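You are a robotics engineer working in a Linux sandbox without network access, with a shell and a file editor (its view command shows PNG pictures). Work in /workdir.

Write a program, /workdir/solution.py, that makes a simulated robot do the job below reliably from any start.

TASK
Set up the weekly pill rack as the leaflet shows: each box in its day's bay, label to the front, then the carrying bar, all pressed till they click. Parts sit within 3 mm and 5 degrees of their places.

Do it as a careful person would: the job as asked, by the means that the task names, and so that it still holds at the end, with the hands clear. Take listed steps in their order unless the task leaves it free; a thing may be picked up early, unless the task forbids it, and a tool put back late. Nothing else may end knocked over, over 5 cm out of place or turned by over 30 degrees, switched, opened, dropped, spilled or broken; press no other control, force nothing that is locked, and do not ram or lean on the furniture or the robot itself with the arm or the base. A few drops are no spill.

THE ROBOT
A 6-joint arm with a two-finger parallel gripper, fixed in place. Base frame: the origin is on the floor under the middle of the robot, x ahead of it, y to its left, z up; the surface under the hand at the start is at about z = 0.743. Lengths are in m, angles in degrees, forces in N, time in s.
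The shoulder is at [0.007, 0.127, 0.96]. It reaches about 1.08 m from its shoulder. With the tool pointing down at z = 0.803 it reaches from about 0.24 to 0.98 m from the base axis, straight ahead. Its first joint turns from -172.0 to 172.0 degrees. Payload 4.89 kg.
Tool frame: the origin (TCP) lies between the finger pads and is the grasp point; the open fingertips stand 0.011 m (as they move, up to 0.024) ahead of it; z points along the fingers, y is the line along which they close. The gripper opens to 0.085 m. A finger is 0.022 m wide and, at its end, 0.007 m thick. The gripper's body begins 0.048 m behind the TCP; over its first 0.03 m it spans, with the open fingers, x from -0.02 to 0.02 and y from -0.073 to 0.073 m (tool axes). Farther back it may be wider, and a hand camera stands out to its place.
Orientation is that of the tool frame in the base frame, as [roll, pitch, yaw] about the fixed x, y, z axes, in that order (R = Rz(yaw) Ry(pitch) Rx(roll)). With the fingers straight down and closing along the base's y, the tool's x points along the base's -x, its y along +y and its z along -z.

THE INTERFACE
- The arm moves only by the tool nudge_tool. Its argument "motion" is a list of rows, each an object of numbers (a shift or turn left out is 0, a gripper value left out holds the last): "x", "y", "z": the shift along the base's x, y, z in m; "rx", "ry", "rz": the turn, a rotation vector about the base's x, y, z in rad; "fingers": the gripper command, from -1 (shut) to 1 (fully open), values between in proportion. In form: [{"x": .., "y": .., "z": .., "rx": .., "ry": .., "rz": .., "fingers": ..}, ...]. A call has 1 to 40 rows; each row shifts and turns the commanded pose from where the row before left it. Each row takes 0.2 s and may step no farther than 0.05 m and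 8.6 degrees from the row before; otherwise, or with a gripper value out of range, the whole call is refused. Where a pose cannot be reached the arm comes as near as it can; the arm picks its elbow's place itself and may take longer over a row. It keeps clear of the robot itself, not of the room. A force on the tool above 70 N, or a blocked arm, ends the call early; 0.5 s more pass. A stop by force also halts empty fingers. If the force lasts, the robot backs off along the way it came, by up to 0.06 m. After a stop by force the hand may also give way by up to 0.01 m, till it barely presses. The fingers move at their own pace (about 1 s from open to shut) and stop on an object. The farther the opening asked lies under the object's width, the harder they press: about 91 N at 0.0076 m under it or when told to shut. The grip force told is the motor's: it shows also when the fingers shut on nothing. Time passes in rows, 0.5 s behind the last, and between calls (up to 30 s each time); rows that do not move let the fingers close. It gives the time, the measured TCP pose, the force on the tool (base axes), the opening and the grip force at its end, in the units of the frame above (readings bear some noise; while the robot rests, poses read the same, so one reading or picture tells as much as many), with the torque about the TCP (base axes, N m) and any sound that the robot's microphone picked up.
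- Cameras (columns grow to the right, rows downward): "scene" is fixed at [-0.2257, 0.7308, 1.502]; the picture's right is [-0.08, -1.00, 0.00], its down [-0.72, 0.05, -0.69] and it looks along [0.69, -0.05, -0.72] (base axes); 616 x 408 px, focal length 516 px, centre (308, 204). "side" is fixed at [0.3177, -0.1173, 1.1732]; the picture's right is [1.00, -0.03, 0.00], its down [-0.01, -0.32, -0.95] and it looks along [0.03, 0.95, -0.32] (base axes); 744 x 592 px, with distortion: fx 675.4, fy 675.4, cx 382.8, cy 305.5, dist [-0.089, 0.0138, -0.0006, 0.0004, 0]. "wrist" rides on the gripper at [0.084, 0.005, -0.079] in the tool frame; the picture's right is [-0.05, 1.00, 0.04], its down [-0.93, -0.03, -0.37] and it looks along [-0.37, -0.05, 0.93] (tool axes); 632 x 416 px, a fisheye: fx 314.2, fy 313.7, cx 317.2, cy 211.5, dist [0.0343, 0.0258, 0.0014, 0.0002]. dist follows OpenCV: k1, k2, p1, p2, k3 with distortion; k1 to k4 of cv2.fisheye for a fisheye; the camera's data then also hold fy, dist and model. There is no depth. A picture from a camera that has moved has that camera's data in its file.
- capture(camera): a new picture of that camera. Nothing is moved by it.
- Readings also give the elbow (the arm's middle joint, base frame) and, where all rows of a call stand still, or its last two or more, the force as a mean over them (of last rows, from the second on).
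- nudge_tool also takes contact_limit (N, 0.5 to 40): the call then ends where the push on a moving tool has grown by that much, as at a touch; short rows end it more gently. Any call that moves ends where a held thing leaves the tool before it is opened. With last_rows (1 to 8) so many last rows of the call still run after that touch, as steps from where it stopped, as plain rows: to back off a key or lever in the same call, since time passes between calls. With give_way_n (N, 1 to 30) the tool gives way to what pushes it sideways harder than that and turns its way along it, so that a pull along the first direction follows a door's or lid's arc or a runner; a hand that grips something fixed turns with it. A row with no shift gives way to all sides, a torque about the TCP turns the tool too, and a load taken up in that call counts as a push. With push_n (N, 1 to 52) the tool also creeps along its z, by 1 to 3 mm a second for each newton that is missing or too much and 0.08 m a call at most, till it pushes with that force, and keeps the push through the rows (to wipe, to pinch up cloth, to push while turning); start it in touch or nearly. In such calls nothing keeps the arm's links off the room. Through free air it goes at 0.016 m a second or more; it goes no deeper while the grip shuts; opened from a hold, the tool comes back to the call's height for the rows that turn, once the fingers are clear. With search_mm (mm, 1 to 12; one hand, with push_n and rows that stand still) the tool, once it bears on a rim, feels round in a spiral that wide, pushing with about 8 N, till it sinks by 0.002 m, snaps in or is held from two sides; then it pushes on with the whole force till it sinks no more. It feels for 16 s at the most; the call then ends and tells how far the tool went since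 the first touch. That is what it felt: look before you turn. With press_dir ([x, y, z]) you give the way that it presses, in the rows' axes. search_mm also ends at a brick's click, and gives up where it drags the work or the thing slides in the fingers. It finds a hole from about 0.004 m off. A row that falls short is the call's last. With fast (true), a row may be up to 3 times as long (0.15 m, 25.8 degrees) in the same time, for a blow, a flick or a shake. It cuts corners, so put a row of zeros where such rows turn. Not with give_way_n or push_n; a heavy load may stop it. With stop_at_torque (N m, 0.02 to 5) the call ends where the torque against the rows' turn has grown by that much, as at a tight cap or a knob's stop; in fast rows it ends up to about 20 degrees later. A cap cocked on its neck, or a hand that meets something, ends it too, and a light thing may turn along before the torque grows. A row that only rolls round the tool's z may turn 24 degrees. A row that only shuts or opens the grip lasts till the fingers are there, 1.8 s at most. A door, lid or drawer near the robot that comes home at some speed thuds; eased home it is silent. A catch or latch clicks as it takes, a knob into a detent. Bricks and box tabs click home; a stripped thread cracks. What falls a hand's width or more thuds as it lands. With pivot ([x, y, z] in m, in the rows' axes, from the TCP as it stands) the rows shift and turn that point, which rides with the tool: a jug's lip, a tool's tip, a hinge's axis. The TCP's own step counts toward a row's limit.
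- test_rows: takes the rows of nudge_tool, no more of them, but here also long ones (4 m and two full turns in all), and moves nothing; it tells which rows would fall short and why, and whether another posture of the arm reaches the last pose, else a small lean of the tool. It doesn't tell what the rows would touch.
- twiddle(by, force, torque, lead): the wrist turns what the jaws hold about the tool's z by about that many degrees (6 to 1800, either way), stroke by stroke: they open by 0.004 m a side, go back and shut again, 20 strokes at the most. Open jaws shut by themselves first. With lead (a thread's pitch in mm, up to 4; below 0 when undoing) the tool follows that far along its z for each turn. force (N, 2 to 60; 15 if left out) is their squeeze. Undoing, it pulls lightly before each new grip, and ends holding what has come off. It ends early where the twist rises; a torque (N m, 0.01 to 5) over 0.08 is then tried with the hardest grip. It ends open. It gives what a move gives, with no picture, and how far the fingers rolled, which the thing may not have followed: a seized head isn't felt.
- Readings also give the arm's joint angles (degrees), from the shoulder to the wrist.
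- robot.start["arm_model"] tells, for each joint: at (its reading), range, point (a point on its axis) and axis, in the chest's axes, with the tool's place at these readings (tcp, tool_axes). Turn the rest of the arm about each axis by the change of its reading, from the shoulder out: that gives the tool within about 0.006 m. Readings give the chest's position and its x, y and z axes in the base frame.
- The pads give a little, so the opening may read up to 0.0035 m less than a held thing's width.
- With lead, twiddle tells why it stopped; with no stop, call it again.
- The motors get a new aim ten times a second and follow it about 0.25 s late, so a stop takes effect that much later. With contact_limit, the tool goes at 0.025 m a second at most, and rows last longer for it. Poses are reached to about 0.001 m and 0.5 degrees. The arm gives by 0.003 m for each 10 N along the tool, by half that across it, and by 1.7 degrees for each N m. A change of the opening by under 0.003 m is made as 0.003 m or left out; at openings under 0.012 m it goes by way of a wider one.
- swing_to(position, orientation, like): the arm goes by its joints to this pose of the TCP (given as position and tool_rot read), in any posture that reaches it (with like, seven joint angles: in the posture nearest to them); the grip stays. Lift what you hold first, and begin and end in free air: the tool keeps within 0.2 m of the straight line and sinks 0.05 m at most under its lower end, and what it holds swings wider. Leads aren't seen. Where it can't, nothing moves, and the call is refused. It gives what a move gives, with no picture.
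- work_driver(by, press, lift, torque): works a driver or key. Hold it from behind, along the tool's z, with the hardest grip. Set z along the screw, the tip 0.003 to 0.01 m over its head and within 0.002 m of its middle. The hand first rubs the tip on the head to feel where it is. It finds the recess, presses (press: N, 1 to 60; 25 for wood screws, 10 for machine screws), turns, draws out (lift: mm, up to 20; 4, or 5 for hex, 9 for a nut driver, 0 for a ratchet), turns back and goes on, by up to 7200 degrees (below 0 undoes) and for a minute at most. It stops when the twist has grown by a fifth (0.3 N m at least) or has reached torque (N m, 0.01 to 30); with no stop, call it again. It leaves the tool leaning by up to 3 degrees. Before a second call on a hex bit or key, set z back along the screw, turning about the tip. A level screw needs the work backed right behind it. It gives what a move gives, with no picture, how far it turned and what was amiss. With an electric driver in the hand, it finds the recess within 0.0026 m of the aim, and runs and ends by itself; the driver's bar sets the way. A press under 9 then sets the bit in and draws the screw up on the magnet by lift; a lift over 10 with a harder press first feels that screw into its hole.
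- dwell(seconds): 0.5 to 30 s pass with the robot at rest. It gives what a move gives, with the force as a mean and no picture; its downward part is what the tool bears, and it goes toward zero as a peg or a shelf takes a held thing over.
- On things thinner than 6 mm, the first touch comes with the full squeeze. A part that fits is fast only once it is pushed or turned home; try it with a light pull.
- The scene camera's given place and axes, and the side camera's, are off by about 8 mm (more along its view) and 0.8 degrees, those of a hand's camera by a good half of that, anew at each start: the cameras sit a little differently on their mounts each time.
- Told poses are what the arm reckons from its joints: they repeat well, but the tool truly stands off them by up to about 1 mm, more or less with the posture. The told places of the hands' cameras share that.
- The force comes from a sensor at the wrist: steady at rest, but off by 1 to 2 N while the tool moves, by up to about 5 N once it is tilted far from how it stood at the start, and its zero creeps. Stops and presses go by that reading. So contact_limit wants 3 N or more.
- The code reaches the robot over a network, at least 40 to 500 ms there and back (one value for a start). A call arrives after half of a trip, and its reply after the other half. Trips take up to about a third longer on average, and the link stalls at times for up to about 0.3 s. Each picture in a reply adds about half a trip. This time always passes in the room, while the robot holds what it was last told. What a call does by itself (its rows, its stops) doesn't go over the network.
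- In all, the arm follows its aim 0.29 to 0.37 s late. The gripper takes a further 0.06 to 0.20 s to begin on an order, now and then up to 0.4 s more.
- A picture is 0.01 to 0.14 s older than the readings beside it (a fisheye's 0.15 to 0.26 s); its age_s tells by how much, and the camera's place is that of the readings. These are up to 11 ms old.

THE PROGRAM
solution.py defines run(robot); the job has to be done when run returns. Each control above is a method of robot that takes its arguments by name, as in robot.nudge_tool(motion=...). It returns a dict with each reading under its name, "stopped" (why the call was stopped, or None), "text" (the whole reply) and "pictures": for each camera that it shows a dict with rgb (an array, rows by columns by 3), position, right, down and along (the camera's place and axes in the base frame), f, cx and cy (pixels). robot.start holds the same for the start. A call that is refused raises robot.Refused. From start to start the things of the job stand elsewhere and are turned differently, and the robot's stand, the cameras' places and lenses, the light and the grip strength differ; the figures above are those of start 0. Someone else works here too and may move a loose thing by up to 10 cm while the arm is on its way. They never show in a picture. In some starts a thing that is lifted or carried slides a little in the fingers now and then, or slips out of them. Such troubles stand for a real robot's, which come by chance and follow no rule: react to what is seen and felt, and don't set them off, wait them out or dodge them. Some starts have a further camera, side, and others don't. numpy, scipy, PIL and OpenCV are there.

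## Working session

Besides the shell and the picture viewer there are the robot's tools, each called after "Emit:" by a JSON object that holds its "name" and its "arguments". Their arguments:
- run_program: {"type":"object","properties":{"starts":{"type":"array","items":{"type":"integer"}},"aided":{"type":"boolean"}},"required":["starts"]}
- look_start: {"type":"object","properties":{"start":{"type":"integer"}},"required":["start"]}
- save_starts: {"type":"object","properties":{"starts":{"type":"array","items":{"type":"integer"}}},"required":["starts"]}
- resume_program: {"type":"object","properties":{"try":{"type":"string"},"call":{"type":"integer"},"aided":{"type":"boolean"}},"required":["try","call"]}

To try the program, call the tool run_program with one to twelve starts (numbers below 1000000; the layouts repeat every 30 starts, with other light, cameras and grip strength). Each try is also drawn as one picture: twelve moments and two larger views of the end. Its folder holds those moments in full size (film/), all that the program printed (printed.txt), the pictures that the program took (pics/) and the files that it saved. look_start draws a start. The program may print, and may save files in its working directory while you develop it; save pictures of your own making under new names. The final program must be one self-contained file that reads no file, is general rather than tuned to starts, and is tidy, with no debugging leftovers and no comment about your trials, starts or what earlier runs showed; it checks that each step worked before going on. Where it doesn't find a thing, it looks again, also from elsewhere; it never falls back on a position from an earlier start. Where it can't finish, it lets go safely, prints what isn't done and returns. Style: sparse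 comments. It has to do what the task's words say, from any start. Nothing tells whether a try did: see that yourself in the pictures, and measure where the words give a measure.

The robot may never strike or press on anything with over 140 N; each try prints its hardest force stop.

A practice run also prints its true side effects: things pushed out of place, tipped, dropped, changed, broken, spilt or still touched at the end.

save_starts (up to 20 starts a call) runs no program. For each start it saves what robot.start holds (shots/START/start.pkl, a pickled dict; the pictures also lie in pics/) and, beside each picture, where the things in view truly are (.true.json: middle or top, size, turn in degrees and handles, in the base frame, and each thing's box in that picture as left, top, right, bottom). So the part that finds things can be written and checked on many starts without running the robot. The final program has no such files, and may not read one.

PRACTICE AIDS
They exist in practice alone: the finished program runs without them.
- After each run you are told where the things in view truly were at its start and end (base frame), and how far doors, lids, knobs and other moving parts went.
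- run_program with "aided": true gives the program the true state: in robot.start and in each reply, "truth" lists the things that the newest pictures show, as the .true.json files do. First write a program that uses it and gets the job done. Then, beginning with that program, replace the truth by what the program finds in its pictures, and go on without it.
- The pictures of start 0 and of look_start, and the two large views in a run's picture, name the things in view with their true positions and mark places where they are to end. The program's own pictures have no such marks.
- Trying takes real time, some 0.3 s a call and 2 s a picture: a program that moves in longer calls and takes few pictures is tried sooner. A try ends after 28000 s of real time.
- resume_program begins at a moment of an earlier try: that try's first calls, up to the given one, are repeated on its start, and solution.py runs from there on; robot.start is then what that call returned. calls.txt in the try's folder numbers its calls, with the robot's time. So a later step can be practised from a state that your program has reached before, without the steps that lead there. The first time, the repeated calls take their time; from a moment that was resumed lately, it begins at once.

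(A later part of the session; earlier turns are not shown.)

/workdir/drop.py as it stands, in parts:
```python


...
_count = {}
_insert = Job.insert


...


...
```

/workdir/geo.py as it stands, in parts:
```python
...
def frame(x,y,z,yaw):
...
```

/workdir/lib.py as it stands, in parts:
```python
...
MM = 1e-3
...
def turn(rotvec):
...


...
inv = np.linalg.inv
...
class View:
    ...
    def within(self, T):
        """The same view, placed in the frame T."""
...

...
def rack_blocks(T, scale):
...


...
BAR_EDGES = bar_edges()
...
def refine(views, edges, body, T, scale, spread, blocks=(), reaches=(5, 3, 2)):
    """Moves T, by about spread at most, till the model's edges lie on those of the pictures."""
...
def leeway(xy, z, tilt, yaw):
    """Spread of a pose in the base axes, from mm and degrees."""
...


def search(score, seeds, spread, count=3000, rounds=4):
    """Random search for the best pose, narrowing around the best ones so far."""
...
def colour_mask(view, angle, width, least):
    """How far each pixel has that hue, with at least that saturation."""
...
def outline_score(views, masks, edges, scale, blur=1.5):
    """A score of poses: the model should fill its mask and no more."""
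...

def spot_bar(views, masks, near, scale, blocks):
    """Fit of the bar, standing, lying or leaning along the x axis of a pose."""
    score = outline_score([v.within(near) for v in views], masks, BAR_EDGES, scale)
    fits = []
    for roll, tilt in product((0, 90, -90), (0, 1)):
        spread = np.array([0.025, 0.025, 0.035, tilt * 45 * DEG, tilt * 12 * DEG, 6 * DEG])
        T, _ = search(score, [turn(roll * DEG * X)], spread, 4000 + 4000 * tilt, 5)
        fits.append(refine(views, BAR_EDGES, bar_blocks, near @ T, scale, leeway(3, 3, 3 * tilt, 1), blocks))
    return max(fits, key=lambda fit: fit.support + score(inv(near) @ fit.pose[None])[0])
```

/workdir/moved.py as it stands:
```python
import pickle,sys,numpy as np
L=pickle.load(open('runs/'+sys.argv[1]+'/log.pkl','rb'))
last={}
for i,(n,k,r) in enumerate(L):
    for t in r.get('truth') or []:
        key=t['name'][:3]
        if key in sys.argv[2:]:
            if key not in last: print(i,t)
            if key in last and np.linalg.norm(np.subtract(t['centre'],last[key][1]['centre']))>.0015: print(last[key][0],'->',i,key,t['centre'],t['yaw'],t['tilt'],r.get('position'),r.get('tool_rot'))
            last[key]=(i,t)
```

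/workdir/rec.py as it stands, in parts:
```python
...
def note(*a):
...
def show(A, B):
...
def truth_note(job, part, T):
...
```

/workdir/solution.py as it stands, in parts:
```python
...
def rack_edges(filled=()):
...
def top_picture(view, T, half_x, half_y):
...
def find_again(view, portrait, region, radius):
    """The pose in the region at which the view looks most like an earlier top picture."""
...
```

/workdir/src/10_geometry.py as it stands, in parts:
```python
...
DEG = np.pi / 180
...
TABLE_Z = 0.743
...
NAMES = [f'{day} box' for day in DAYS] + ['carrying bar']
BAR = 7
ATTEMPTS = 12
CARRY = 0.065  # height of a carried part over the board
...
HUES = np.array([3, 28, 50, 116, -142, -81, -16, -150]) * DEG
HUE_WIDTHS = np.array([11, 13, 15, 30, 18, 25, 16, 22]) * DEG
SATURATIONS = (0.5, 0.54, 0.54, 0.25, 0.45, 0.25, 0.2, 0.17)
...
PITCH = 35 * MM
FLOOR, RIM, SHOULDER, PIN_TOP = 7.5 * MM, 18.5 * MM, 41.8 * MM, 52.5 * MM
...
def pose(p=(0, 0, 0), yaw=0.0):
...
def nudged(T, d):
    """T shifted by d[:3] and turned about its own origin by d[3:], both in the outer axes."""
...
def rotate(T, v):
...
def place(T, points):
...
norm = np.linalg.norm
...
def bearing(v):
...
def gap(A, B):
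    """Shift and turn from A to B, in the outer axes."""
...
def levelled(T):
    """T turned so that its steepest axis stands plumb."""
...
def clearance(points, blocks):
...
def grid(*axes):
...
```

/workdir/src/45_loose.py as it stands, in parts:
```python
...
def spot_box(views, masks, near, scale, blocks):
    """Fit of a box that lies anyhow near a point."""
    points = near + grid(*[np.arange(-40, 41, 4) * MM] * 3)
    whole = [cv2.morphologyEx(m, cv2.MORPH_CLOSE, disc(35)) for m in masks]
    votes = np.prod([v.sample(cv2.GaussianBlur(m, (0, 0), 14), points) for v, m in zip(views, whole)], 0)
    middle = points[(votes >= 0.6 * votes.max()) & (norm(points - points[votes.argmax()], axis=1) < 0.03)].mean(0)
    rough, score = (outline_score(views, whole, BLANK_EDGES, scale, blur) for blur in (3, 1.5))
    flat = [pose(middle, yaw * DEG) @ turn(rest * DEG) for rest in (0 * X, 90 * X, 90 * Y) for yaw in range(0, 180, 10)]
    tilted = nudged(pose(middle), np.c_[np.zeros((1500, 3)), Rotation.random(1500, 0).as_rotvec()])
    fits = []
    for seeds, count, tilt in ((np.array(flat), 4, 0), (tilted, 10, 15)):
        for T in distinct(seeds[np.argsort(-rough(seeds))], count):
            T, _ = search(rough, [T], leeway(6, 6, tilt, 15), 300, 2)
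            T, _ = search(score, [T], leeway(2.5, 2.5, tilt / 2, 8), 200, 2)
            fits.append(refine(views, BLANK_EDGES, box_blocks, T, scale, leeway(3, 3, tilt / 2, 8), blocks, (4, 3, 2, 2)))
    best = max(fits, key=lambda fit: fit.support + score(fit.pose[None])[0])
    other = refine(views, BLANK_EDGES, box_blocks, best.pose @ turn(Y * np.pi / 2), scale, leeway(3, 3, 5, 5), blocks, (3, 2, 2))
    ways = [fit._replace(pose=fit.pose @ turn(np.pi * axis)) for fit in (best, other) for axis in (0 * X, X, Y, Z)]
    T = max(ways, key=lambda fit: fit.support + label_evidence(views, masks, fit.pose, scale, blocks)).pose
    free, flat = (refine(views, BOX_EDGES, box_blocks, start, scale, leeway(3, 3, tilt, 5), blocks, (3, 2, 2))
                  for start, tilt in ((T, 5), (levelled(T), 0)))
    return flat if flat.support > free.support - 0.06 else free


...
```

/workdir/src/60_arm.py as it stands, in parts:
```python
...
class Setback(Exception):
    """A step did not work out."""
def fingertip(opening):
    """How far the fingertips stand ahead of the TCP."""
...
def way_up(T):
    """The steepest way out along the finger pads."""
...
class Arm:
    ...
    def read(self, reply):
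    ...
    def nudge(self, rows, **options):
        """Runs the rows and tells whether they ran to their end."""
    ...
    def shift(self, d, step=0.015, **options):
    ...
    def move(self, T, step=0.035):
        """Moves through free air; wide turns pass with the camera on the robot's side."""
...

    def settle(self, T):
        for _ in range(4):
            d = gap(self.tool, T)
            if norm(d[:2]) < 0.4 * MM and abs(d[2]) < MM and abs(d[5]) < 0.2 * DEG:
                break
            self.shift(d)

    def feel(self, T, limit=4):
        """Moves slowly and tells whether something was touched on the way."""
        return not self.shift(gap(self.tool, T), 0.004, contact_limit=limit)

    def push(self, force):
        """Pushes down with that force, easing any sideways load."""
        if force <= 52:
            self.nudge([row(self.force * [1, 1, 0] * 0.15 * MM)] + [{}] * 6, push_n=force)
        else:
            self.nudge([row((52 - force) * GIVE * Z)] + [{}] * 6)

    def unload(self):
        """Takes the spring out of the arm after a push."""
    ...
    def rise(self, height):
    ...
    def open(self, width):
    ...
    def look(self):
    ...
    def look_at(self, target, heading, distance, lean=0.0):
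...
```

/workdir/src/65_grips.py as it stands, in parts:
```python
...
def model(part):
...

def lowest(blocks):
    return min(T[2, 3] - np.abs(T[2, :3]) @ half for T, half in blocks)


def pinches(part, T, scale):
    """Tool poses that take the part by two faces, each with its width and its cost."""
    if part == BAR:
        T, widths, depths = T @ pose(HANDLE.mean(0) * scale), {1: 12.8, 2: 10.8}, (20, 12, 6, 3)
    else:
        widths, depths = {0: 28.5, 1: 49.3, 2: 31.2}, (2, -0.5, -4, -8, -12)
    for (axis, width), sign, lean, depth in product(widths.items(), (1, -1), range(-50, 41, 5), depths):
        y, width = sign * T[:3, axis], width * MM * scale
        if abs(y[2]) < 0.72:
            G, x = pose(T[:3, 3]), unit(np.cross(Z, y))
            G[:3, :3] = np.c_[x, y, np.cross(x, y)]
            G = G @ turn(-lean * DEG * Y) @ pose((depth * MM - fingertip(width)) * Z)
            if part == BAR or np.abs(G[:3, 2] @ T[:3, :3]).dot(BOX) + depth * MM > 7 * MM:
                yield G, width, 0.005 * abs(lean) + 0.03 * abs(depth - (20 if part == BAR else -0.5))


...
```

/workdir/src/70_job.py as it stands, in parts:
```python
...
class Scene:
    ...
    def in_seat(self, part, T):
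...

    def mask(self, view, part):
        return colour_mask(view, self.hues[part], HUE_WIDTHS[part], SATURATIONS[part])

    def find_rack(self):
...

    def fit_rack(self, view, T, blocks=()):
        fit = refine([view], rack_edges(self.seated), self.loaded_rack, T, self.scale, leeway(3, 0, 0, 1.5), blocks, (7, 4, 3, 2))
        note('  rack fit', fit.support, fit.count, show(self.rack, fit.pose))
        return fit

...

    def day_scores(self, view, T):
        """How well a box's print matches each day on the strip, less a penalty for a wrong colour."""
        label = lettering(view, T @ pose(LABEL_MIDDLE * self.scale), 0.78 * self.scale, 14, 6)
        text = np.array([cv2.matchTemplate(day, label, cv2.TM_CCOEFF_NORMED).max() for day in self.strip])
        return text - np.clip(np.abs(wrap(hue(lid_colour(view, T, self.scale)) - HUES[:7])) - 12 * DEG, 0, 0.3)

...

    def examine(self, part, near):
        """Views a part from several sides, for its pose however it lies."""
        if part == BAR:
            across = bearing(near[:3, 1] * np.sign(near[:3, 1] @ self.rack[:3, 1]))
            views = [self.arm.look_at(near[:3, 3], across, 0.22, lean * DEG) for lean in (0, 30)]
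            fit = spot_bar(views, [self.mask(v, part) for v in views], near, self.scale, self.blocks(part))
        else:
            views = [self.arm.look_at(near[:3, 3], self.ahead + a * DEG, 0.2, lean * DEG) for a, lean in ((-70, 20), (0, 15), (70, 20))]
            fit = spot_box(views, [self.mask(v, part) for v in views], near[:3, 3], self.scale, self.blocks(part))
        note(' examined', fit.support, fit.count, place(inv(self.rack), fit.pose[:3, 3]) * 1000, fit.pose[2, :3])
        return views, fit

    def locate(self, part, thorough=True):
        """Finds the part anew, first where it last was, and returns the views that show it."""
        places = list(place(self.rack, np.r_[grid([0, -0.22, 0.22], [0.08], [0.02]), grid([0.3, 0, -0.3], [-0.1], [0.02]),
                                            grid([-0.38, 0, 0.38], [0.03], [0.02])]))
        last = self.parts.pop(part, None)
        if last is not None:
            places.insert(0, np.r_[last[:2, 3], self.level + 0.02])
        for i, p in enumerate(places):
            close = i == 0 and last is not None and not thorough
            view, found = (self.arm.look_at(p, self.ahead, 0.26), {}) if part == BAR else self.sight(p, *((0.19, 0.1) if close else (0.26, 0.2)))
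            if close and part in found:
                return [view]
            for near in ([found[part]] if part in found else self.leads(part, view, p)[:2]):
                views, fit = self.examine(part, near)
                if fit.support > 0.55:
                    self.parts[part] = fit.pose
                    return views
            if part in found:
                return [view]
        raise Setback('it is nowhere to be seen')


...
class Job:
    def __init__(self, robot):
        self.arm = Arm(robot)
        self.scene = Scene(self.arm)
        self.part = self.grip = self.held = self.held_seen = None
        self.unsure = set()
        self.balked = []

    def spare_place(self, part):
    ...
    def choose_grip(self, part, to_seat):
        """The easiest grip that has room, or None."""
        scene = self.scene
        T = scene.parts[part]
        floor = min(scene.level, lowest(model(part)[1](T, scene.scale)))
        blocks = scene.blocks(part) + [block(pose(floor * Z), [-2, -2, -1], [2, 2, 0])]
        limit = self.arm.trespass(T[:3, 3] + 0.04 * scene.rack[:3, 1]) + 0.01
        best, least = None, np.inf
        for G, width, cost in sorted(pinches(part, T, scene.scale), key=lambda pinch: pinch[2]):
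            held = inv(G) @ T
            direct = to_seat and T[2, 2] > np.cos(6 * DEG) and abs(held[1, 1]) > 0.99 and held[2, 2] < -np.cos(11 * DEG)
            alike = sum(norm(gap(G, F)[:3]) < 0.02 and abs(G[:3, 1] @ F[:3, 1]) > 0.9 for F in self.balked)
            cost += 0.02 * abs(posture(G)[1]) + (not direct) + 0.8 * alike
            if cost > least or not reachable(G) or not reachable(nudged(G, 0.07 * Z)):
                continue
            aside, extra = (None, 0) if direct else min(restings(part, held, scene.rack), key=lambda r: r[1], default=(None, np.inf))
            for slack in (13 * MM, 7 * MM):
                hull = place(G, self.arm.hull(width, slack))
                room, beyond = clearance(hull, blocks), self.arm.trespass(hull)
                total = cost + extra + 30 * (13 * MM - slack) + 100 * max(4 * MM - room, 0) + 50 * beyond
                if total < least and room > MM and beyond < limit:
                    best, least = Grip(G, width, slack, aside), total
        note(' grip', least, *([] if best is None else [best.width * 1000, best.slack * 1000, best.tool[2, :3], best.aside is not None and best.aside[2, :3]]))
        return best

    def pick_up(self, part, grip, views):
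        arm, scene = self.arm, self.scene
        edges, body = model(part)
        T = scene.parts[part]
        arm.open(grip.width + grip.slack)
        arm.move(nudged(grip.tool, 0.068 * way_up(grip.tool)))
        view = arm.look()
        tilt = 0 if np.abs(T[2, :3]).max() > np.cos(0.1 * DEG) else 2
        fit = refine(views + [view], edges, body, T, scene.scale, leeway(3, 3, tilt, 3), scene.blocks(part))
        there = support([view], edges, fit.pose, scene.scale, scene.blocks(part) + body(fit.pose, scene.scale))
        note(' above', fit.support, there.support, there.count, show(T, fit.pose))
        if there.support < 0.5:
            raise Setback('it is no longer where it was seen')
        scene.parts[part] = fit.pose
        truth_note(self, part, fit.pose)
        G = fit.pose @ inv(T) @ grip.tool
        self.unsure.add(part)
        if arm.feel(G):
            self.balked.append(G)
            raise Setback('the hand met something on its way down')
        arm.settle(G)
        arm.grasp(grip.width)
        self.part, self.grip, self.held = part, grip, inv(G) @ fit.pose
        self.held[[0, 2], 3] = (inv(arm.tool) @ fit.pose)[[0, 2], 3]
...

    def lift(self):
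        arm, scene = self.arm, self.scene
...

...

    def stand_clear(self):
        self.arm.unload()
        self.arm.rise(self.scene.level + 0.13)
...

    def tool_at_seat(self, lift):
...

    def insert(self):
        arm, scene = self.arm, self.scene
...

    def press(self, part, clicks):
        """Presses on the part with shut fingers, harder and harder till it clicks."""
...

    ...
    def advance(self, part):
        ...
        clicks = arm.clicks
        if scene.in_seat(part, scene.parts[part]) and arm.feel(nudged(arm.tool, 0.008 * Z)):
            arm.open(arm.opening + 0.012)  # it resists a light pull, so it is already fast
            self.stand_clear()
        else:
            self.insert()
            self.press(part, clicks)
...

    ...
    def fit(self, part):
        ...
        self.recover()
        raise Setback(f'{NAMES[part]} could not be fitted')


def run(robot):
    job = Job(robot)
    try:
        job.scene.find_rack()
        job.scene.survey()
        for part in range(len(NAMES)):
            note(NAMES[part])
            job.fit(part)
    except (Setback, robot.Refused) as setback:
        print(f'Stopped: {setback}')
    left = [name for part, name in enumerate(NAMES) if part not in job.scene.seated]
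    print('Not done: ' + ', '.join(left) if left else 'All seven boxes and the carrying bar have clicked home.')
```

View /workdir/tmp/a.png

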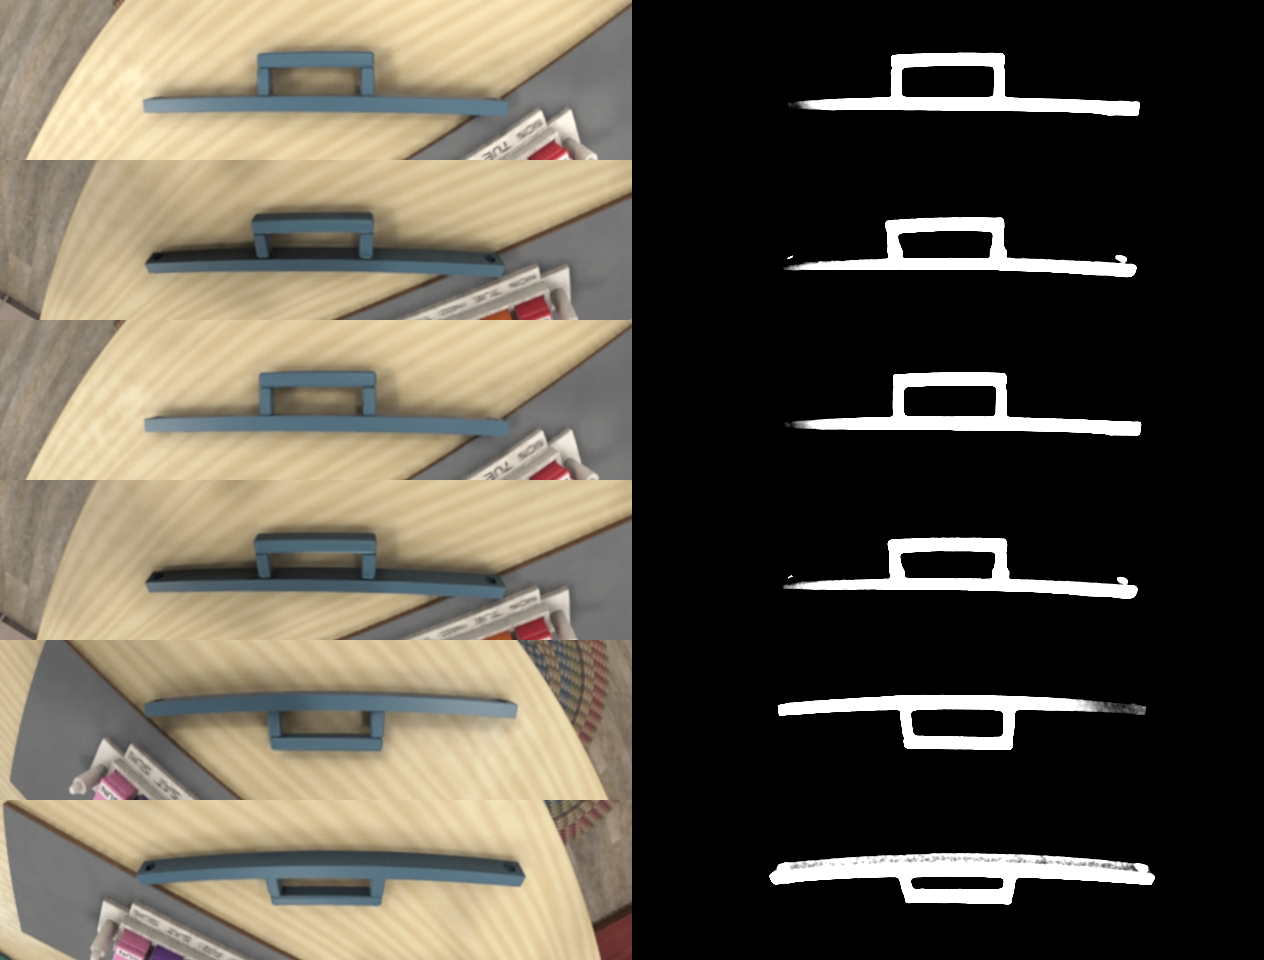

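```bash
cd /workdir && python moved.py 011_start5 car | cut -c1-130 | tail -48; sed -n '/^\[740\]/,/^\[870\]/p' runs/011_start5/notes.txt | grep "grip\|aside\|SETB\|grasped"
```

```text
0 {'name': 'carrying bar', 'centre': [0.572, 0.58, 0.764], 'size': [0.311, 0.018, 0.046], 'yaw': 132.0, 'tilt': 0, 'foot_top_z': [
727 -> 728 car [0.573, 0.58, 0.829] 132.0 0 [0.5736, 0.5804, 0.8505] [-179.8, 0.2, 131.6]
728 -> 729 car [0.541, 0.55, 0.833] 132.0 33 [0.5323, 0.5421, 0.8509] [146.9, 0.2, 132.0]
729 -> 730 car [0.554, 0.56, 0.749] 130.0 93 [0.5298, 0.5365, 0.8508] [146.9, 0.3, 132.0]
746 -> 747 car [0.554, 0.56, 0.811] 130.0 83 [0.5679, 0.572, 0.8339] [-175.9, 0.0, 130.2]
747 -> 748 car [0.345, 0.373, 0.81] 130.0 84 [0.3584, 0.3849, 0.8335] [-175.6, 0.4, 130.2]
748 -> 749 car [0.356, 0.374, 0.742] 175.0 93 [0.3581, 0.3844, 0.8408] [-178.4, -0.9, -169.2]
765 -> 766 car [0.356, 0.374, 0.815] 175.0 93 [0.357, 0.3925, 0.8343] [-176.2, 0.0, 174.6]
766 -> 767 car [0.356, 0.366, 0.815] 175.0 93 [0.3575, 0.3848, 0.8338] [-176.2, 0.0, 174.6]
767 -> 768 car [0.371, 0.373, 0.824] -133.0 90 [0.3582, 0.384, 0.8446] [-179.8, 0.2, -132.7]
768 -> 769 car [0.349, 0.377, 0.83] -48.0 25 [0.3582, 0.3848, 0.8541] [114.9, 0.1, -48.0]
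769 -> 770 car [0.349, 0.377, 0.758] -48.0 25 [0.3578, 0.3843, 0.7823] [115.3, -0.1, -48.0]
770 -> 771 car [0.357, 0.384, 0.756] -48.0 0 [0.3579, 0.3843, 0.7823] [115.3, -0.1, -48.0]
771 -> 772 car [0.386, 0.407, 0.771] -35.0 18 [0.3917, 0.4136, 0.8036] [115.3, 0.0, -48.0]
772 -> 773 car [0.386, 0.408, 0.838] -36.0 20 [0.3915, 0.4138, 0.8714] [115.3, 0.0, -48.0]
773 -> 774 car [0.403, 0.423, 0.819] -36.0 21 [0.3914, 0.4138, 0.8711] [115.2, -0.1, -48.0]
774 -> 775 car [0.369, 0.366, 0.744] -83.0 98 [0.3557, 0.4132, 0.9346] [179.7, 0.1, -138.3]
811 -> 812 car [0.369, 0.366, 0.817] -83.0 98 [0.3493, 0.3639, 0.8359] [-172.4, -0.1, -83.4]
812 -> 813 car [0.377, 0.388, 0.817] -83.0 98 [0.3571, 0.3862, 0.8356] [-172.4, -0.1, -83.4]
813 -> 814 car [0.349, 0.376, 0.83] -48.0 25 [0.3569, 0.3855, 0.8546] [115.2, -1.1, -46.8]
814 -> 815 car [0.348, 0.376, 0.758] -48.0 25 [0.3568, 0.3851, 0.7825] [115.2, -0.6, -46.8]
815 -> 816 car [0.356, 0.383, 0.756] -48.0 0 [0.3568, 0.3851, 0.7825] [115.2, -0.6, -46.8]
816 -> 817 car [0.39, 0.412, 0.774] -36.0 18 [0.39, 0.4149, 0.8039] [114.9, -0.5, -46.8]
817 -> 818 car [0.391, 0.412, 0.84] -36.0 22 [0.3903, 0.4149, 0.8708] [114.9, -0.5, -46.8]
818 -> 819 car [0.406, 0.426, 0.822] -37.0 15 [0.3903, 0.4149, 0.8706] [114.9, -0.5, -46.8]
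819 -> 820 car [0.355, 0.375, 0.745] -91.0 98 [0.3558, 0.4119, 0.9344] [180.0, 0.2, -138.0]
831 -> 832 car [0.355, 0.375, 0.818] -91.0 98 [0.3356, 0.3756, 0.8366] [-172.7, 0.2, -91.2]
832 -> 833 car [0.376, 0.385, 0.818] -91.0 98 [0.3565, 0.385, 0.8369] [-172.7, 0.2, -91.2]
833 -> 834 car [0.35, 0.376, 0.83] -48.0 25 [0.359, 0.3848, 0.8541] [114.9, -0.5, -46.7]
834 -> 835 car [0.347, 0.377, 0.758] -48.0 26 [0.356, 0.3851, 0.7823] [115.3, -0.7, -46.7]
835 -> 836 car [0.356, 0.384, 0.756] -48.0 0 [0.356, 0.3851, 0.7823] [115.3, -0.7, -46.7]
836 -> 837 car [0.391, 0.412, 0.775] -33.0 18 [0.3893, 0.4149, 0.804] [115.3, -0.6, -46.7]
837 -> 838 car [0.391, 0.413, 0.841] -34.0 20 [0.3899, 0.4151, 0.871] [115.3, -0.7, -46.7]
838 -> 839 car [0.407, 0.427, 0.823] -34.0 15 [0.3899, 0.4151, 0.8707] [115.3, -0.7, -46.7]
839 -> 840 car [0.356, 0.365, 0.744] -88.0 98 [0.3538, 0.4137, 0.9338] [179.8, -0.1, -138.1]
854 -> 855 car [0.356, 0.365, 0.818] -88.0 97 [0.3366, 0.3653, 0.8359] [-173.2, 0.1, -88.1]
855 -> 856 car [0.375, 0.384, 0.817] -88.0 98 [0.3562, 0.3848, 0.8353] [-172.8, 0.1, -88.1]
856 -> 857 car [0.349, 0.376, 0.831] -48.0 25 [0.357, 0.3852, 0.8543] [114.8, -0.9, -46.9]
857 -> 858 car [0.349, 0.376, 0.758] -48.0 25 [0.3563, 0.385, 0.782] [114.7, -0.5, -46.6]
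858 -> 859 car [0.357, 0.383, 0.756] -48.0 0 [0.3563, 0.3849, 0.782] [114.8, -0.5, -46.6]
878 -> 879 car [0.356, 0.383, 0.829] -48.0 0 [0.3562, 0.383, 0.8504] [179.7, 0.3, 132.2]
879 -> 880 car [0.489, 0.503, 0.831] -48.0 0 [0.4888, 0.5033, 0.852] [180.0, -0.1, 131.6]
881 -> 882 car [0.49, 0.504, 0.825] -48.0 0 [0.4903, 0.504, 0.846] [-180.0, -0.1, 132.1]
885 -> 886 car [0.49, 0.503, 0.809] -48.0 0 [0.4898, 0.5034, 0.83] [-179.9, 0.3, 131.8]
[740]  grip 2.8 11.38 13.0 [ 0.   -0.08 -1.  ] [-0.    0.91 -0.42]
[746]  grasped 11.39 25.7 [ -0.37 -39.66  21.07]
[749] SETBACK it slipped out of the fingers
[759]  grip 2.74 11.38 13.0 [ 0.   -0.07 -1.  ] [-0.    0.91 -0.42]
[765]  grasped 11.39 24.6 [ -0.48 -39.66  20.92]
[770]  set aside True -6.99
[780]  grip 2.73 11.38 13.0 [ 0.   -0.27 -0.96] [-0.03  0.91 -0.42]
[783] SETBACK it is no longer where it was seen
[793]  grip 2.49 11.38 13.0 [ 0.   -0.26 -0.96] [ 0.05  0.91 -0.42]
[796] SETBACK it is no longer where it was seen
[806]  grip 2.85 11.38 13.0 [ 0.   -0.18 -0.98] [ 0.01  0.91 -0.42]
[811]  grasped 11.39 22.0 [  0.24 -39.66  21.54]
[815]  set aside True -7.05
[825]  grip 2.69 11.38 13.0 [ 0.   -0.14 -0.99] [ 0.01  0.91 -0.42]
[831]  grasped 11.39 21.9 [ -0.36 -39.66  21.2 ]
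[835]  set aside True -7.11
[845]  grip 3.03 11.38 7.0 [ 0.   -0.22 -0.98] [ 0.01  0.91 -0.42]
[854]  grasped 11.39 21.8 [  0.82 -39.66  20.39]
[858]  set aside True -7.05
[868]  grip 0.03 13.48 13.0 [ 0.  0. -1.] False
[877]  grasped 12.91 19.9 [ 0.46  0.   43.75]
```

```bash
cd /workdir && cat > t_ep2.py <<'E'
from prep import *
import sys,time
E=pickle.load(open('episodes.pkl','rb'))
for k,e in enumerate(E):
    p=e['part']
    if p!=BAR or k%2!=int(sys.argv[1]): continue
    vs=e['views']
    for v in vs: v.rgb=v.rgb.astype(np.float32)
    o=[];t0=time.time()
    near=pose(e['near'],bearing(vs[0].tool[:3,1]))
    for st in (0,1):
        ms=[colour_mask(v,HUES[p],HUE_WIDTHS[p],SATURATIONS[p]*(0.4 if st else 1)) for v in vs]
        if st: ms=[np.maximum(m,v.rgb.max(2)<0.6*np.median(v.rgb.max(2)[m>.5])).astype(np.float32) for m,v in zip(ms,vs)]
        f=spot_bar(vs,ms,near,e['scale'],rack_blocks(e['rack'],e['scale']))
        o+=['|',round(f.support,2),round(norm(place(f.pose,Z*.0219*e['scale'])-e['truth']['centre'])*1000,1),round(np.arccos(np.clip(f.pose[2,2],-1,1))/DEG)]
    print(k,p,e['truth']['tilt'],*o,round(time.time()-t0,1))
E
(python t_ep2.py 0 > tmp/o1 2>&1 & python t_ep2.py 1 > tmp/o2 2>&1; wait); cat tmp/o1 tmp/o2
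```

```text
0 7 0 | 0.97 0.6 0 | 0.97 0.6 0 5.1
6 7 0 | 0.97 1.2 0 | 0.97 1.2 0 5.0
16 7 0 | 0.9 0.5 0 | 0.9 0.5 0 5.1
40 7 93 | 0.88 11.0 95 | 0.97 0.7 94 5.1
42 7 98 | 0.75 1.7 103 | 0.84 1.1 97 5.4
44 7 98 | 0.76 1.0 100 | 0.75 0.5 99 5.3
46 7 98 | 0.65 16.2 106 | 0.7 8.0 98 5.0
48 7 0 | 0.9 0.9 0 | 0.9 0.9 0 4.8
60 7 0 | 0.93 1.0 0 | 0.93 1.0 0 5.0
74 7 0 | 0.95 2.3 0 | 0.95 2.3 0 5.1
7 7 0 | 0.89 0.8 0 | 0.89 0.8 0 5.3
17 7 0 | 0.93 0.8 0 | 0.93 0.8 0 5.0
39 7 0 | 0.94 0.7 0 | 0.94 0.7 0 5.3
41 7 93 | 0.98 1.1 94 | 0.98 1.1 94 5.5
43 7 98 | 0.7 8.6 103 | 0.82 0.4 97 5.4
45 7 98 | 0.69 3.8 109 | 0.77 0.7 98 5.4
47 7 0 | 0.87 0.9 0 | 0.87 0.9 0 4.6
59 7 0 | 0.9 0.9 0 | 0.9 0.9 0 5.0
61 7 0 | 0.93 0.9 0 | 0.93 1.0 0 5.1
```

```bash
cd /workdir && python - <<'E'
p='src/45_loose.py'; s=open(p).read()
old=s[s.index("def spot_bar"):]
new='''def spot_bar(views, masks, near, scale, blocks):
    """Fit of the bar, standing, lying or leaning along the x axis of a pose."""
    shaded = [np.maximum(m, v.rgb.max(2) < 0.6 * np.average(v.rgb.max(2), weights=m + 1e-9)) for v, m in zip(views, masks)]
    score = outline_score([v.within(near) for v in views], shaded, BAR_EDGES, scale)
    slides = np.array([pose(x * MM * X) for x in range(-20, 21)])
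    fits = []
    for roll, tilt in product((0, 94, -94), (0, 1)):
        spread = np.array([0.025, 0.025, 0.035, tilt * 45 * DEG, tilt * 12 * DEG, 6 * DEG])
        T, _ = search(score, [turn(roll * DEG * X)], spread, 4000 + 4000 * tilt, 5)
        for _ in range(2):
            T = T @ slides[score(T @ slides).argmax()]
            fits.append(refine(views, BAR_EDGES, bar_blocks, near @ T, scale, leeway(3, 3, 3 * tilt, 1), blocks))
            T = inv(near) @ fits[-1].pose
    return max(fits, key=lambda fit: fit.support + score(inv(near) @ fit.pose[None])[0])


'''
open(p,'w').write(s.replace(old,new))
s=open('t_ep2.py').read()
s=s.replace("        if st: ms=","        if 0: ms=")
open('t_ep2.py','w').write(s)
E
cat src/[1234]*.py > lib.py; (python t_ep2.py 0 > tmp/o1 2>&1 & python t_ep2.py 1 > tmp/o2 2>&1; wait); cat tmp/o1 tmp/o2
```

```text
0 7 0 | 0.97 0.6 0 | 0.97 0.6 0 6.0
6 7 0 | 0.97 1.2 0 | 0.97 1.2 0 5.9
16 7 0 | 0.91 0.5 0 | 0.9 0.5 0 6.3
40 7 93 | 0.98 0.6 94 | 0.98 0.6 94 6.2
42 7 98 | 0.86 1.3 97 | 0.86 1.3 97 6.4
44 7 98 | 0.74 0.6 99 | 0.74 0.6 99 6.6
46 7 98 | 0.79 0.1 98 | 0.79 0.1 98 6.6
48 7 0 | 0.9 0.9 0 | 0.9 0.9 0 5.7
60 7 0 | 0.93 1.0 0 | 0.93 1.0 0 5.8
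74 7 0 | 0.95 2.3 0 | 0.95 2.3 0 5.6
7 7 0 | 0.89 0.8 0 | 0.89 0.8 0 5.9
17 7 0 | 0.93 0.8 0 | 0.93 0.8 0 6.6
39 7 0 | 0.94 0.7 0 | 0.94 0.7 0 6.4
41 7 93 | 0.98 1.1 94 | 0.98 1.1 94 6.2
43 7 98 | 0.82 0.4 97 | 0.82 0.4 97 6.6
45 7 98 | 0.75 2.5 103 | 0.77 0.7 98 6.6
47 7 0 | 0.87 0.9 0 | 0.87 0.9 0 6.0
59 7 0 | 0.9 0.9 0 | 0.9 0.9 0 5.9
61 7 0 | 0.93 0.9 0 | 0.93 1.0 0 5.7
```

```bash
cd /workdir && cp -r src src_bak2 && python - <<'E'
def sub(p, pairs):
    s=open(p).read()
    for old,new in pairs:
        if isinstance(old,tuple):
            i=s.index(old[0]); j=s.index(old[1],i); s=s[:i]+new+s[j:]
        else:
            assert s.count(old)==1,(p,old,s.count(old)); s=s.replace(old,new)
    open(p,'w').write(s)

sub('src/10_geometry.py',[('ATTEMPTS = 12','ATTEMPTS = 16')])
sub('src/65_grips.py',[(('def lowest','def pinches'),'''def foot(blocks):
    """The lowest corner of the blocks."""
    return min((place(T, -np.sign(T[2, :3]) * half) for T, half in blocks), key=lambda p: p[2])


''')])
sub('src/60_arm.py',[
(('    def settle','    def push'),'''    def settle(self, T):
        for gain in (1, 0.7, 0.7, 0.7):
            d = gap(self.tool, T)
            if norm(d[:2]) < 0.45 * MM and abs(d[2]) < MM and abs(d[5]) < 0.25 * DEG:
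                break
            self.shift(gain * d)

    def feel(self, T, step=0.004):
        """Moves slowly and tells whether something was touched on the way."""
        return not self.shift(gap(self.tool, T), step, contact_limit=4)

''')])
sub('src/70_job.py',[
('''    def mask(self, view, part):
        return colour_mask(view, self.hues[part], HUE_WIDTHS[part], SATURATIONS[part])
''','''    def mask(self, view, part, strictness=1.0):
        return colour_mask(view, self.hues[part], HUE_WIDTHS[part], strictness * SATURATIONS[part])
'''),
(('    def fit_rack','    def day_scores'),'''    def fit_rack(self, view, T, load):
        """Fit of the rack near T; load is what the hand holds, as blocks in the tool frame."""
        blocks = [(view.tool @ B, half) for B, half in load]
        fit = refine([view], rack_edges(self.seated), self.loaded_rack, T, self.scale, leeway(3, 0, 0, 1.5), blocks, (7, 4, 3, 2))
        note('  rack fit', fit.support, fit.count, show(self.rack, fit.pose))
        return fit

    def check_rack(self, load=(), heading=0.0):
        """Renews the rack's pose; if it has been moved, looks for it from higher up."""
        T = self.rack
        for spot in ([0, 0, 0], [0.1, -0.08, 0], [-0.1, 0.05, 0], None):
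            view = self.arm.look_at(place(T, RIM * Z), bearing(T[:3, 1]) + heading, 0.2)
            fit = self.fit_rack(view, T, load)
            if fit.support > 0.6:
                self.rack = fit.pose
                if not load:
                    self.portrait = top_picture(view, self.rack @ pose(RIM * Z), 0.16, 0.056)
                return view
            if spot is not None:
                view = self.arm.look_at(place(self.rack, spot), self.ahead + heading, 0.42)
                T = find_again(view, self.portrait, self.rack @ pose(RIM * Z), 0.32) @ pose(-RIM * Z)
        raise Setback('the rack is no longer to be seen')

'''),
(('    def examine','    def locate'),'''    def examine(self, part, near):
        """Views a part from several sides, for its pose however it lies."""
        if part == BAR:
            across = bearing(near[:3, 1] * np.sign(near[:3, 1] @ self.rack[:3, 1]))
            views = [self.arm.look_at(near[:3, 3], across, 0.22, lean * DEG) for lean in (0, 30)]
        else:
            views = [self.arm.look_at(near[:3, 3], self.ahead + a * DEG, 0.2, lean * DEG) for a, lean in ((-70, 20), (0, 15), (70, 20))]
        fits = []
        for strictness in (1.0, 0.4):
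            masks = [self.mask(v, part, strictness) for v in views]
            fits.append((spot_bar if part == BAR else spot_box)(views, masks, near, self.scale, self.blocks(part)))
            if fits[-1].support > 0.8:
                break
        fit = max(fits, key=lambda fit: fit.support)
        note(' examined', fit.support, fit.count, place(inv(self.rack), fit.pose[:3, 3]) * 1000, fit.pose[2, :3])
        return views, fit

'''),
("                if fit.support > 0.55:\n                    self.parts","                if fit.support > 0.58:\n                    self.parts"),
("        self.unsure = set()\n","        self.unladen = 0.0\n        self.unsure = set()\n"),
("lowest(model(part)[1](T, scene.scale)))","foot(model(part)[1](T, scene.scale))[2])"),
("        self.unsure.add(part)\n        if arm.feel(G):","        self.unsure.add(part)\n        self.unladen = arm.force[2]\n        if arm.feel(G):"),
(('    def lift(self)','    def stand_clear'),'''    def load(self, tool=np.eye(4)):
        """The held part as blocks, with the tool at that pose."""
        return model(self.part)[1](tool @ self.held, self.scene.scale)

    def proves_fast(self):
        """Pulls lightly at the held part; if the rack comes along, lets go of it."""
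        arm, start = self.arm, self.arm.tool
        arm.shift(0.005 * Z, 0.002)
        if self.unladen - arm.force[2] < 2.5:
            return False
        arm.shift(gap(arm.tool, start), 0.002)
        arm.open(arm.opening + 0.012)
        return True

    def lift(self):
        arm, scene = self.arm, self.scene
        if clearance((arm.tool @ self.held)[None, :3, 3], rack_blocks(scene.rack, scene.scale)) < 0.03 and self.proves_fast():
            raise Setback('it is caught in the rack')
        arm.rise(arm.tool[2, 3] + scene.level + CARRY - foot(self.load(arm.tool))[2])

    def fit_held(self, view, starts, sideways):
        """The best fit of the held part near any of these poses in the tool frame."""
        spread = np.array([sideways, 0.5 * MM, 4 * MM, 0.3 * DEG, 5 * DEG, 0.3 * DEG])
        fits = [refine([view.within(view.tool)], *model(self.part), T, self.scene.scale, spread, reaches=(5, 3, 2, 2)) for T in starts]
        fit = max(fits, key=lambda fit: fit.support - 10 * norm(gap(starts[0], fit.pose)[:3]))
        note(' in hand', fit.support, fit.count, gap(starts[0], fit.pose)[:3] / MM, gap(starts[0], fit.pose)[3:] / DEG)
        truth_note(self, self.part, view.tool @ self.held)
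        return fit

    def check_held(self):
        """Makes sure that the right part is in the fingers, and the right way round."""
        view = self.arm.look()
        fit = self.fit_held(view, nudged(self.held, grid([0, -2, 2], [0], [0]) * MM), 4 * MM)
        if fit.support < 0.6:
            raise Setback('it does not sit in the fingers as it should')
        self.held_seen = fit.pose
        if self.part != BAR:
            scores = self.scene.day_scores(view, view.tool @ fit.pose)
            note('  held day', scores)
            if scores.argmax() != self.part or scores.max() < 0.4:
                raise Setback('its label does not read right')

    def follow_slide(self, view):
        """Takes account of any sliding in the fingers: downward, unless the picture says otherwise."""
        fit = self.fit_held(view, nudged(self.held_seen, np.outer(range(0, 11, 2), -view.tool[2, :3]) * MM), 0.02 * MM)
        if fit.support < 0.7:
            shifts = grid([0, -4 * MM, 4 * MM], [0], [0, 3 * MM, 6 * MM], [0], [0, -10 * DEG, 10 * DEG], [0])
            fit = self.fit_held(view, nudged(self.held_seen, shifts), 4 * MM)
        if fit.support < 0.6:
            raise Setback('it has shifted in the fingers')
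        d = gap(self.held_seen, fit.pose) * [1, 0, 1, 0, 1, 0]
        if norm(d[:3]) > 1.5 * MM or abs(d[4]) > 2.5 * DEG:
            note(' SLID')
            self.held, self.held_seen = nudged(self.held, d), fit.pose

    def set_aside(self, turned):
        """Sets the held part down on a free place in front of the rack."""
        arm, scene = self.arm, self.scene
        self.lift()
        T = nudged(turned, self.spare_place(self.part) - (turned @ self.held)[:3, 3] * [1, 1, 0])
        T[2, 3] += scene.level - foot(self.load(T))[2]
        arm.move(nudged(arm.tool, gap(arm.tool, T)[:3] * [1, 1, 0]), 0.02)
        arm.move(nudged(T, CARRY * Z), 0.02)
        arm.feel(nudged(T, -0.02 * Z))
        note(' set aside', (arm.tool[2, 3] - T[2, 3]) * 1000)
        self.release()

    def release(self):
        """Lets go of a part that stands on an edge, going along with it as it comes to rest."""
        arm = self.arm
        T = self.scene.parts[self.part] = arm.tool @ self.held
        lever = place(arm.tool, fingertip(arm.opening) * Z) - foot(self.load(arm.tool))
        arm.open(arm.opening + 0.012)
        arm.shift(rotate(levelled(T) @ inv(T), lever) - lever, 0.005)
        arm.move(nudged(arm.tool, 0.05 * way_up(arm.tool)), 0.01)
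        self.stand_clear()

'''),
(('    def insert(self)','    def press'),'''    def carry(self):
        """Brings the held part over its seat, following the rack if that has been moved."""
        arm, scene = self.arm, self.scene
        self.lift()
        for _ in range(3):
            arm.move(self.tool_at_seat(CARRY - (SHOULDER if self.part == BAR else FLOOR)), 0.02)
            self.unladen = arm.force[2]
            view = arm.look()
            self.follow_slide(view)
            rack = scene.fit_rack(view, scene.rack, self.load())
            if rack.support > 0.5 and norm(gap(scene.rack, rack.pose) * [1, 1, 0, 0, 0, 0.1]) < 2.5 * MM:
                return
            scene.check_rack(self.load(), bearing(-arm.tool[:3, 0]) - scene.ahead)
        raise Setback('its place in the rack is not seen')

    def insert(self):
        arm = self.arm
        if self.part != BAR:
            if arm.feel(self.tool_at_seat(0.017)):
                raise Setback('something is in the way of the bay')
            self.follow_slide(arm.look())
        arm.settle(self.tool_at_seat(0.017))
        for feel_round in (False, False, False, True):
            if feel_round:
                arm.nudge([{}] * 6, push_n=12, search_mm=4)
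                arm.unload()
            else:
                arm.feel(self.tool_at_seat(-0.005), 0.002)
            note(' SEARCHED' if feel_round else ' lowered', show(self.tool_at_seat(0), arm.tool), arm.force)
            if arm.tool[2, 3] < self.tool_at_seat(0.005)[2, 3]:
                self.scene.parts[self.part] = arm.tool @ self.held
                return arm.open(arm.opening + 0.012)
        raise Setback('it did not go into its place')

'''),
('''        if scene.in_seat(part, scene.parts[part]) and arm.feel(nudged(arm.tool, 0.008 * Z)):
            arm.open(arm.opening + 0.012)  # it resists a light pull, so it is already fast
            self.stand_clear()
        else:
''','''        if scene.in_seat(part, scene.parts[part]) and self.proves_fast():
            self.stand_clear()
        else:
            self.carry()
'''),
('''        raise Setback(f'{NAMES[part]} could not be fitted')
''','''        raise Setback(f'{NAMES[part]} could not be fitted')

    def withdraw(self):
        """Leaves the hand empty and clear, whatever went before."""
        arm = self.arm
        with suppress(Setback, arm.robot.Refused):
            if arm.holding:
                arm.feel(nudged(arm.tool, (self.scene.level - 0.02 - foot(self.load(arm.tool))[2]) * Z))
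                self.release()
        arm.rise(TABLE_Z + 0.22)
'''),
("        print(f'Stopped: {setback}')\n","        print(f'Stopped: {setback}')\n    job.withdraw()\n"),
])
sub('src/45_loose.py',[('"""Fit of a box that lies anyhow near a point."""\n    points = near +','"""Fit of a box that lies anyhow near a pose."""\n    points = near[:3, 3] +')])
s=open('drop.py').read().replace('Job.insert','Job.carry'); open('drop.py','w').write(s)
open('moverack.py','w').write('''

# test harness: the belief about the rack is put off, as if the rack had been moved
_carry2 = Job.carry
_done = set()


def _moved_carry(self):
    rng = np.random.default_rng(int(self.scene.scale * 1e7) + len(_LOG))
    if self.part not in _done and self.part in (0, 2, 5, 7):
        _done.add(self.part)
        a = rng.uniform(0, 7); r = rng.uniform(0.02, 0.1)
        M = pose([r * np.cos(a), 0.6 * r * np.sin(a), 0], rng.uniform(-.3, .3))
        if self.part == 2: M = pose(PITCH * self.scene.scale * X)
        note('MOVED', show(np.eye(4), M))
        self.scene.rack = self.scene.rack @ M
    _carry2(self)


Job.carry = _moved_carry
''')
E
grep -n "lowest" src/*.py; cat src/*.py rec.py moverack.py > solution.py; python -c "import solution"
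```

```text
src/65_grips.py:12:    """The lowest corner of the blocks."""
```

Emit:
{"name": "run_program", "arguments": {"starts": [16,18], "aided": true}}

```text
start 16: the program ran to its end; ended at 760 s after 435 calls; force stops 0; side effects: none; picture: runs/012_start16/film.png
truly, at the start (base frame, m): monday pill box middle [0.346, 0.888, 0.754], turned -49.0 degrees; tuesday pill box middle [0.396, 0.827, 0.754], turned 2.0 degrees; wednesday pill box middle [0.683, 0.506, 0.754], turned 2.0 degrees; thursday pill box middle [0.728, 0.457, 0.754], turned 130.0 degrees; friday pill box middle [0.611, 0.421, 0.754], turned 24.0 degrees; saturday pill box middle [0.304, 0.747, 0.754], turned 131.0 degrees; sunday pill box middle [0.261, 0.798, 0.754], turned -16.0 degrees; carrying bar middle [0.549, 0.702, 0.76], turned 134.0 degrees
truly, at the end (base frame, m): monday pill box middle [0.395, 0.685, 0.762], turned -49.0 degrees; tuesday pill box middle [0.418, 0.659, 0.762], turned -49.0 degrees; wednesday pill box middle [0.463, 0.607, 0.762], turned -49.0 degrees; thursday pill box middle [0.729, 0.457, 0.754], turned 130.0 degrees; friday pill box middle [0.612, 0.421, 0.754], turned 24.0 degrees; saturday pill box middle [0.305, 0.747, 0.754], turned 131.0 degrees; sunday pill box middle [0.262, 0.798, 0.754], turned -16.0 degrees; carrying bar middle [0.549, 0.702, 0.76], turned 134.0 degrees; weighted week rack middle [0.456, 0.602, 0.765], turned -49.0 degrees; grey project board middle [0.497, 0.638, 0.735], turned -49.0 degrees; pill rack leaflet middle [0.662, 0.917, 0.864], turned -55.0 degrees
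Monday box: it slipped out of the fingers
Monday box: it slipped out of the fingers
Wednesday box: its place in the rack is not seen
Wednesday box: its place in the rack is not seen
Wednesday box: it slipped out of the fingers
Wednesday box: it did not click
Wednesday box: the rack is no longer to be seen
Wednesday box: the rack is no longer to be seen
Wednesday box: the rack is no longer to be seen
Wednesday box: the rack is no longer to be seen
Wednesday box: the rack is no longer to be seen
Wednesday box: the rack is no longer to be seen
Wednesday box: the rack is no longer to be seen
Wednesday box: the rack is no longer to be seen
Wednesday box: the rack is no longer to be seen
Wednesday box: the rack is no longer to be seen
Wednesday box: the rack is no longer to be seen
Wednesday box: the rack is no longer to be seen
Stopped: the rack is no longer to be seen
Not done: Wednesday box, Thursday box, Friday box, Saturday box, Sunday box, carrying bar

start 18: the program ran to its end; ended at 1473 s after 724 calls; force stops 0; side effects: none; picture: runs/012_start18/film.png
truly, at the start (base frame, m): monday pill box middle [0.611, 0.569, 0.756], turned -117.0 degrees; tuesday pill box middle [0.225, 0.789, 0.756], turned -65.0 degrees; wednesday pill box middle [0.649, 0.526, 0.756], turned -35.0 degrees; thursday pill box middle [0.281, 0.759, 0.756], turned 148.0 degrees; friday pill box middle [0.32, 0.88, 0.756], turned -97.0 degrees; saturday pill box middle [0.383, 0.828, 0.756], turned 128.0 degrees; sunday pill box middle [0.573, 0.437, 0.756], turned 2.0 degrees; carrying bar middle [0.527, 0.703, 0.762], turned 153.0 degrees; weighted week rack middle [0.413, 0.621, 0.766], turned -44.0 degrees; grey project board middle [0.451, 0.66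, 0.736], turned -44.0 degrees
truly, at the end (base frame, m): monday pill box middle [0.4, 0.657, 0.763], turned -43.0 degrees; tuesday pill box middle [0.227, 0.791, 0.756], turned -65.0 degrees; wednesday pill box middle [0.651, 0.528, 0.756], turned -35.0 degrees; thursday pill box middle [0.283, 0.762, 0.756], turned 148.0 degrees; friday pill box middle [0.322, 0.883, 0.756], turned -97.0 degrees; saturday pill box middle [0.385, 0.83, 0.756], turned 128.0 degrees; sunday pill box middle [0.575, 0.439, 0.756], turned 2.0 degrees; carrying bar middle [0.529, 0.705, 0.762], turned 153.0 degrees; weighted week rack middle [0.419, 0.628, 0.766], turned -43.0 degrees; grey project board middle [0.453, 0.662, 0.736], turned -44.0 degrees; pill rack leaflet middle [0.606, 0.916, 0.865], turned -36.0 degrees
Monday box: it did not click
Monday box: it did not click
Monday box: it did not click
Monday box: it did not click
Monday box: it did not click
Monday box: it did not click
Monday box: it did not click
Monday box: it did not click
Monday box: it did not click
Monday box: it did not click
Monday box: it did not click
Monday box: it did not click
Monday box: it did not click
Monday box: it did not click
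Monday box: it did not click
Stopped: Monday box could not be fitted
Not done: Monday box, Tuesday box, Wednesday box, Thursday box, Friday box, Saturday box, Sunday box, carrying bar
```

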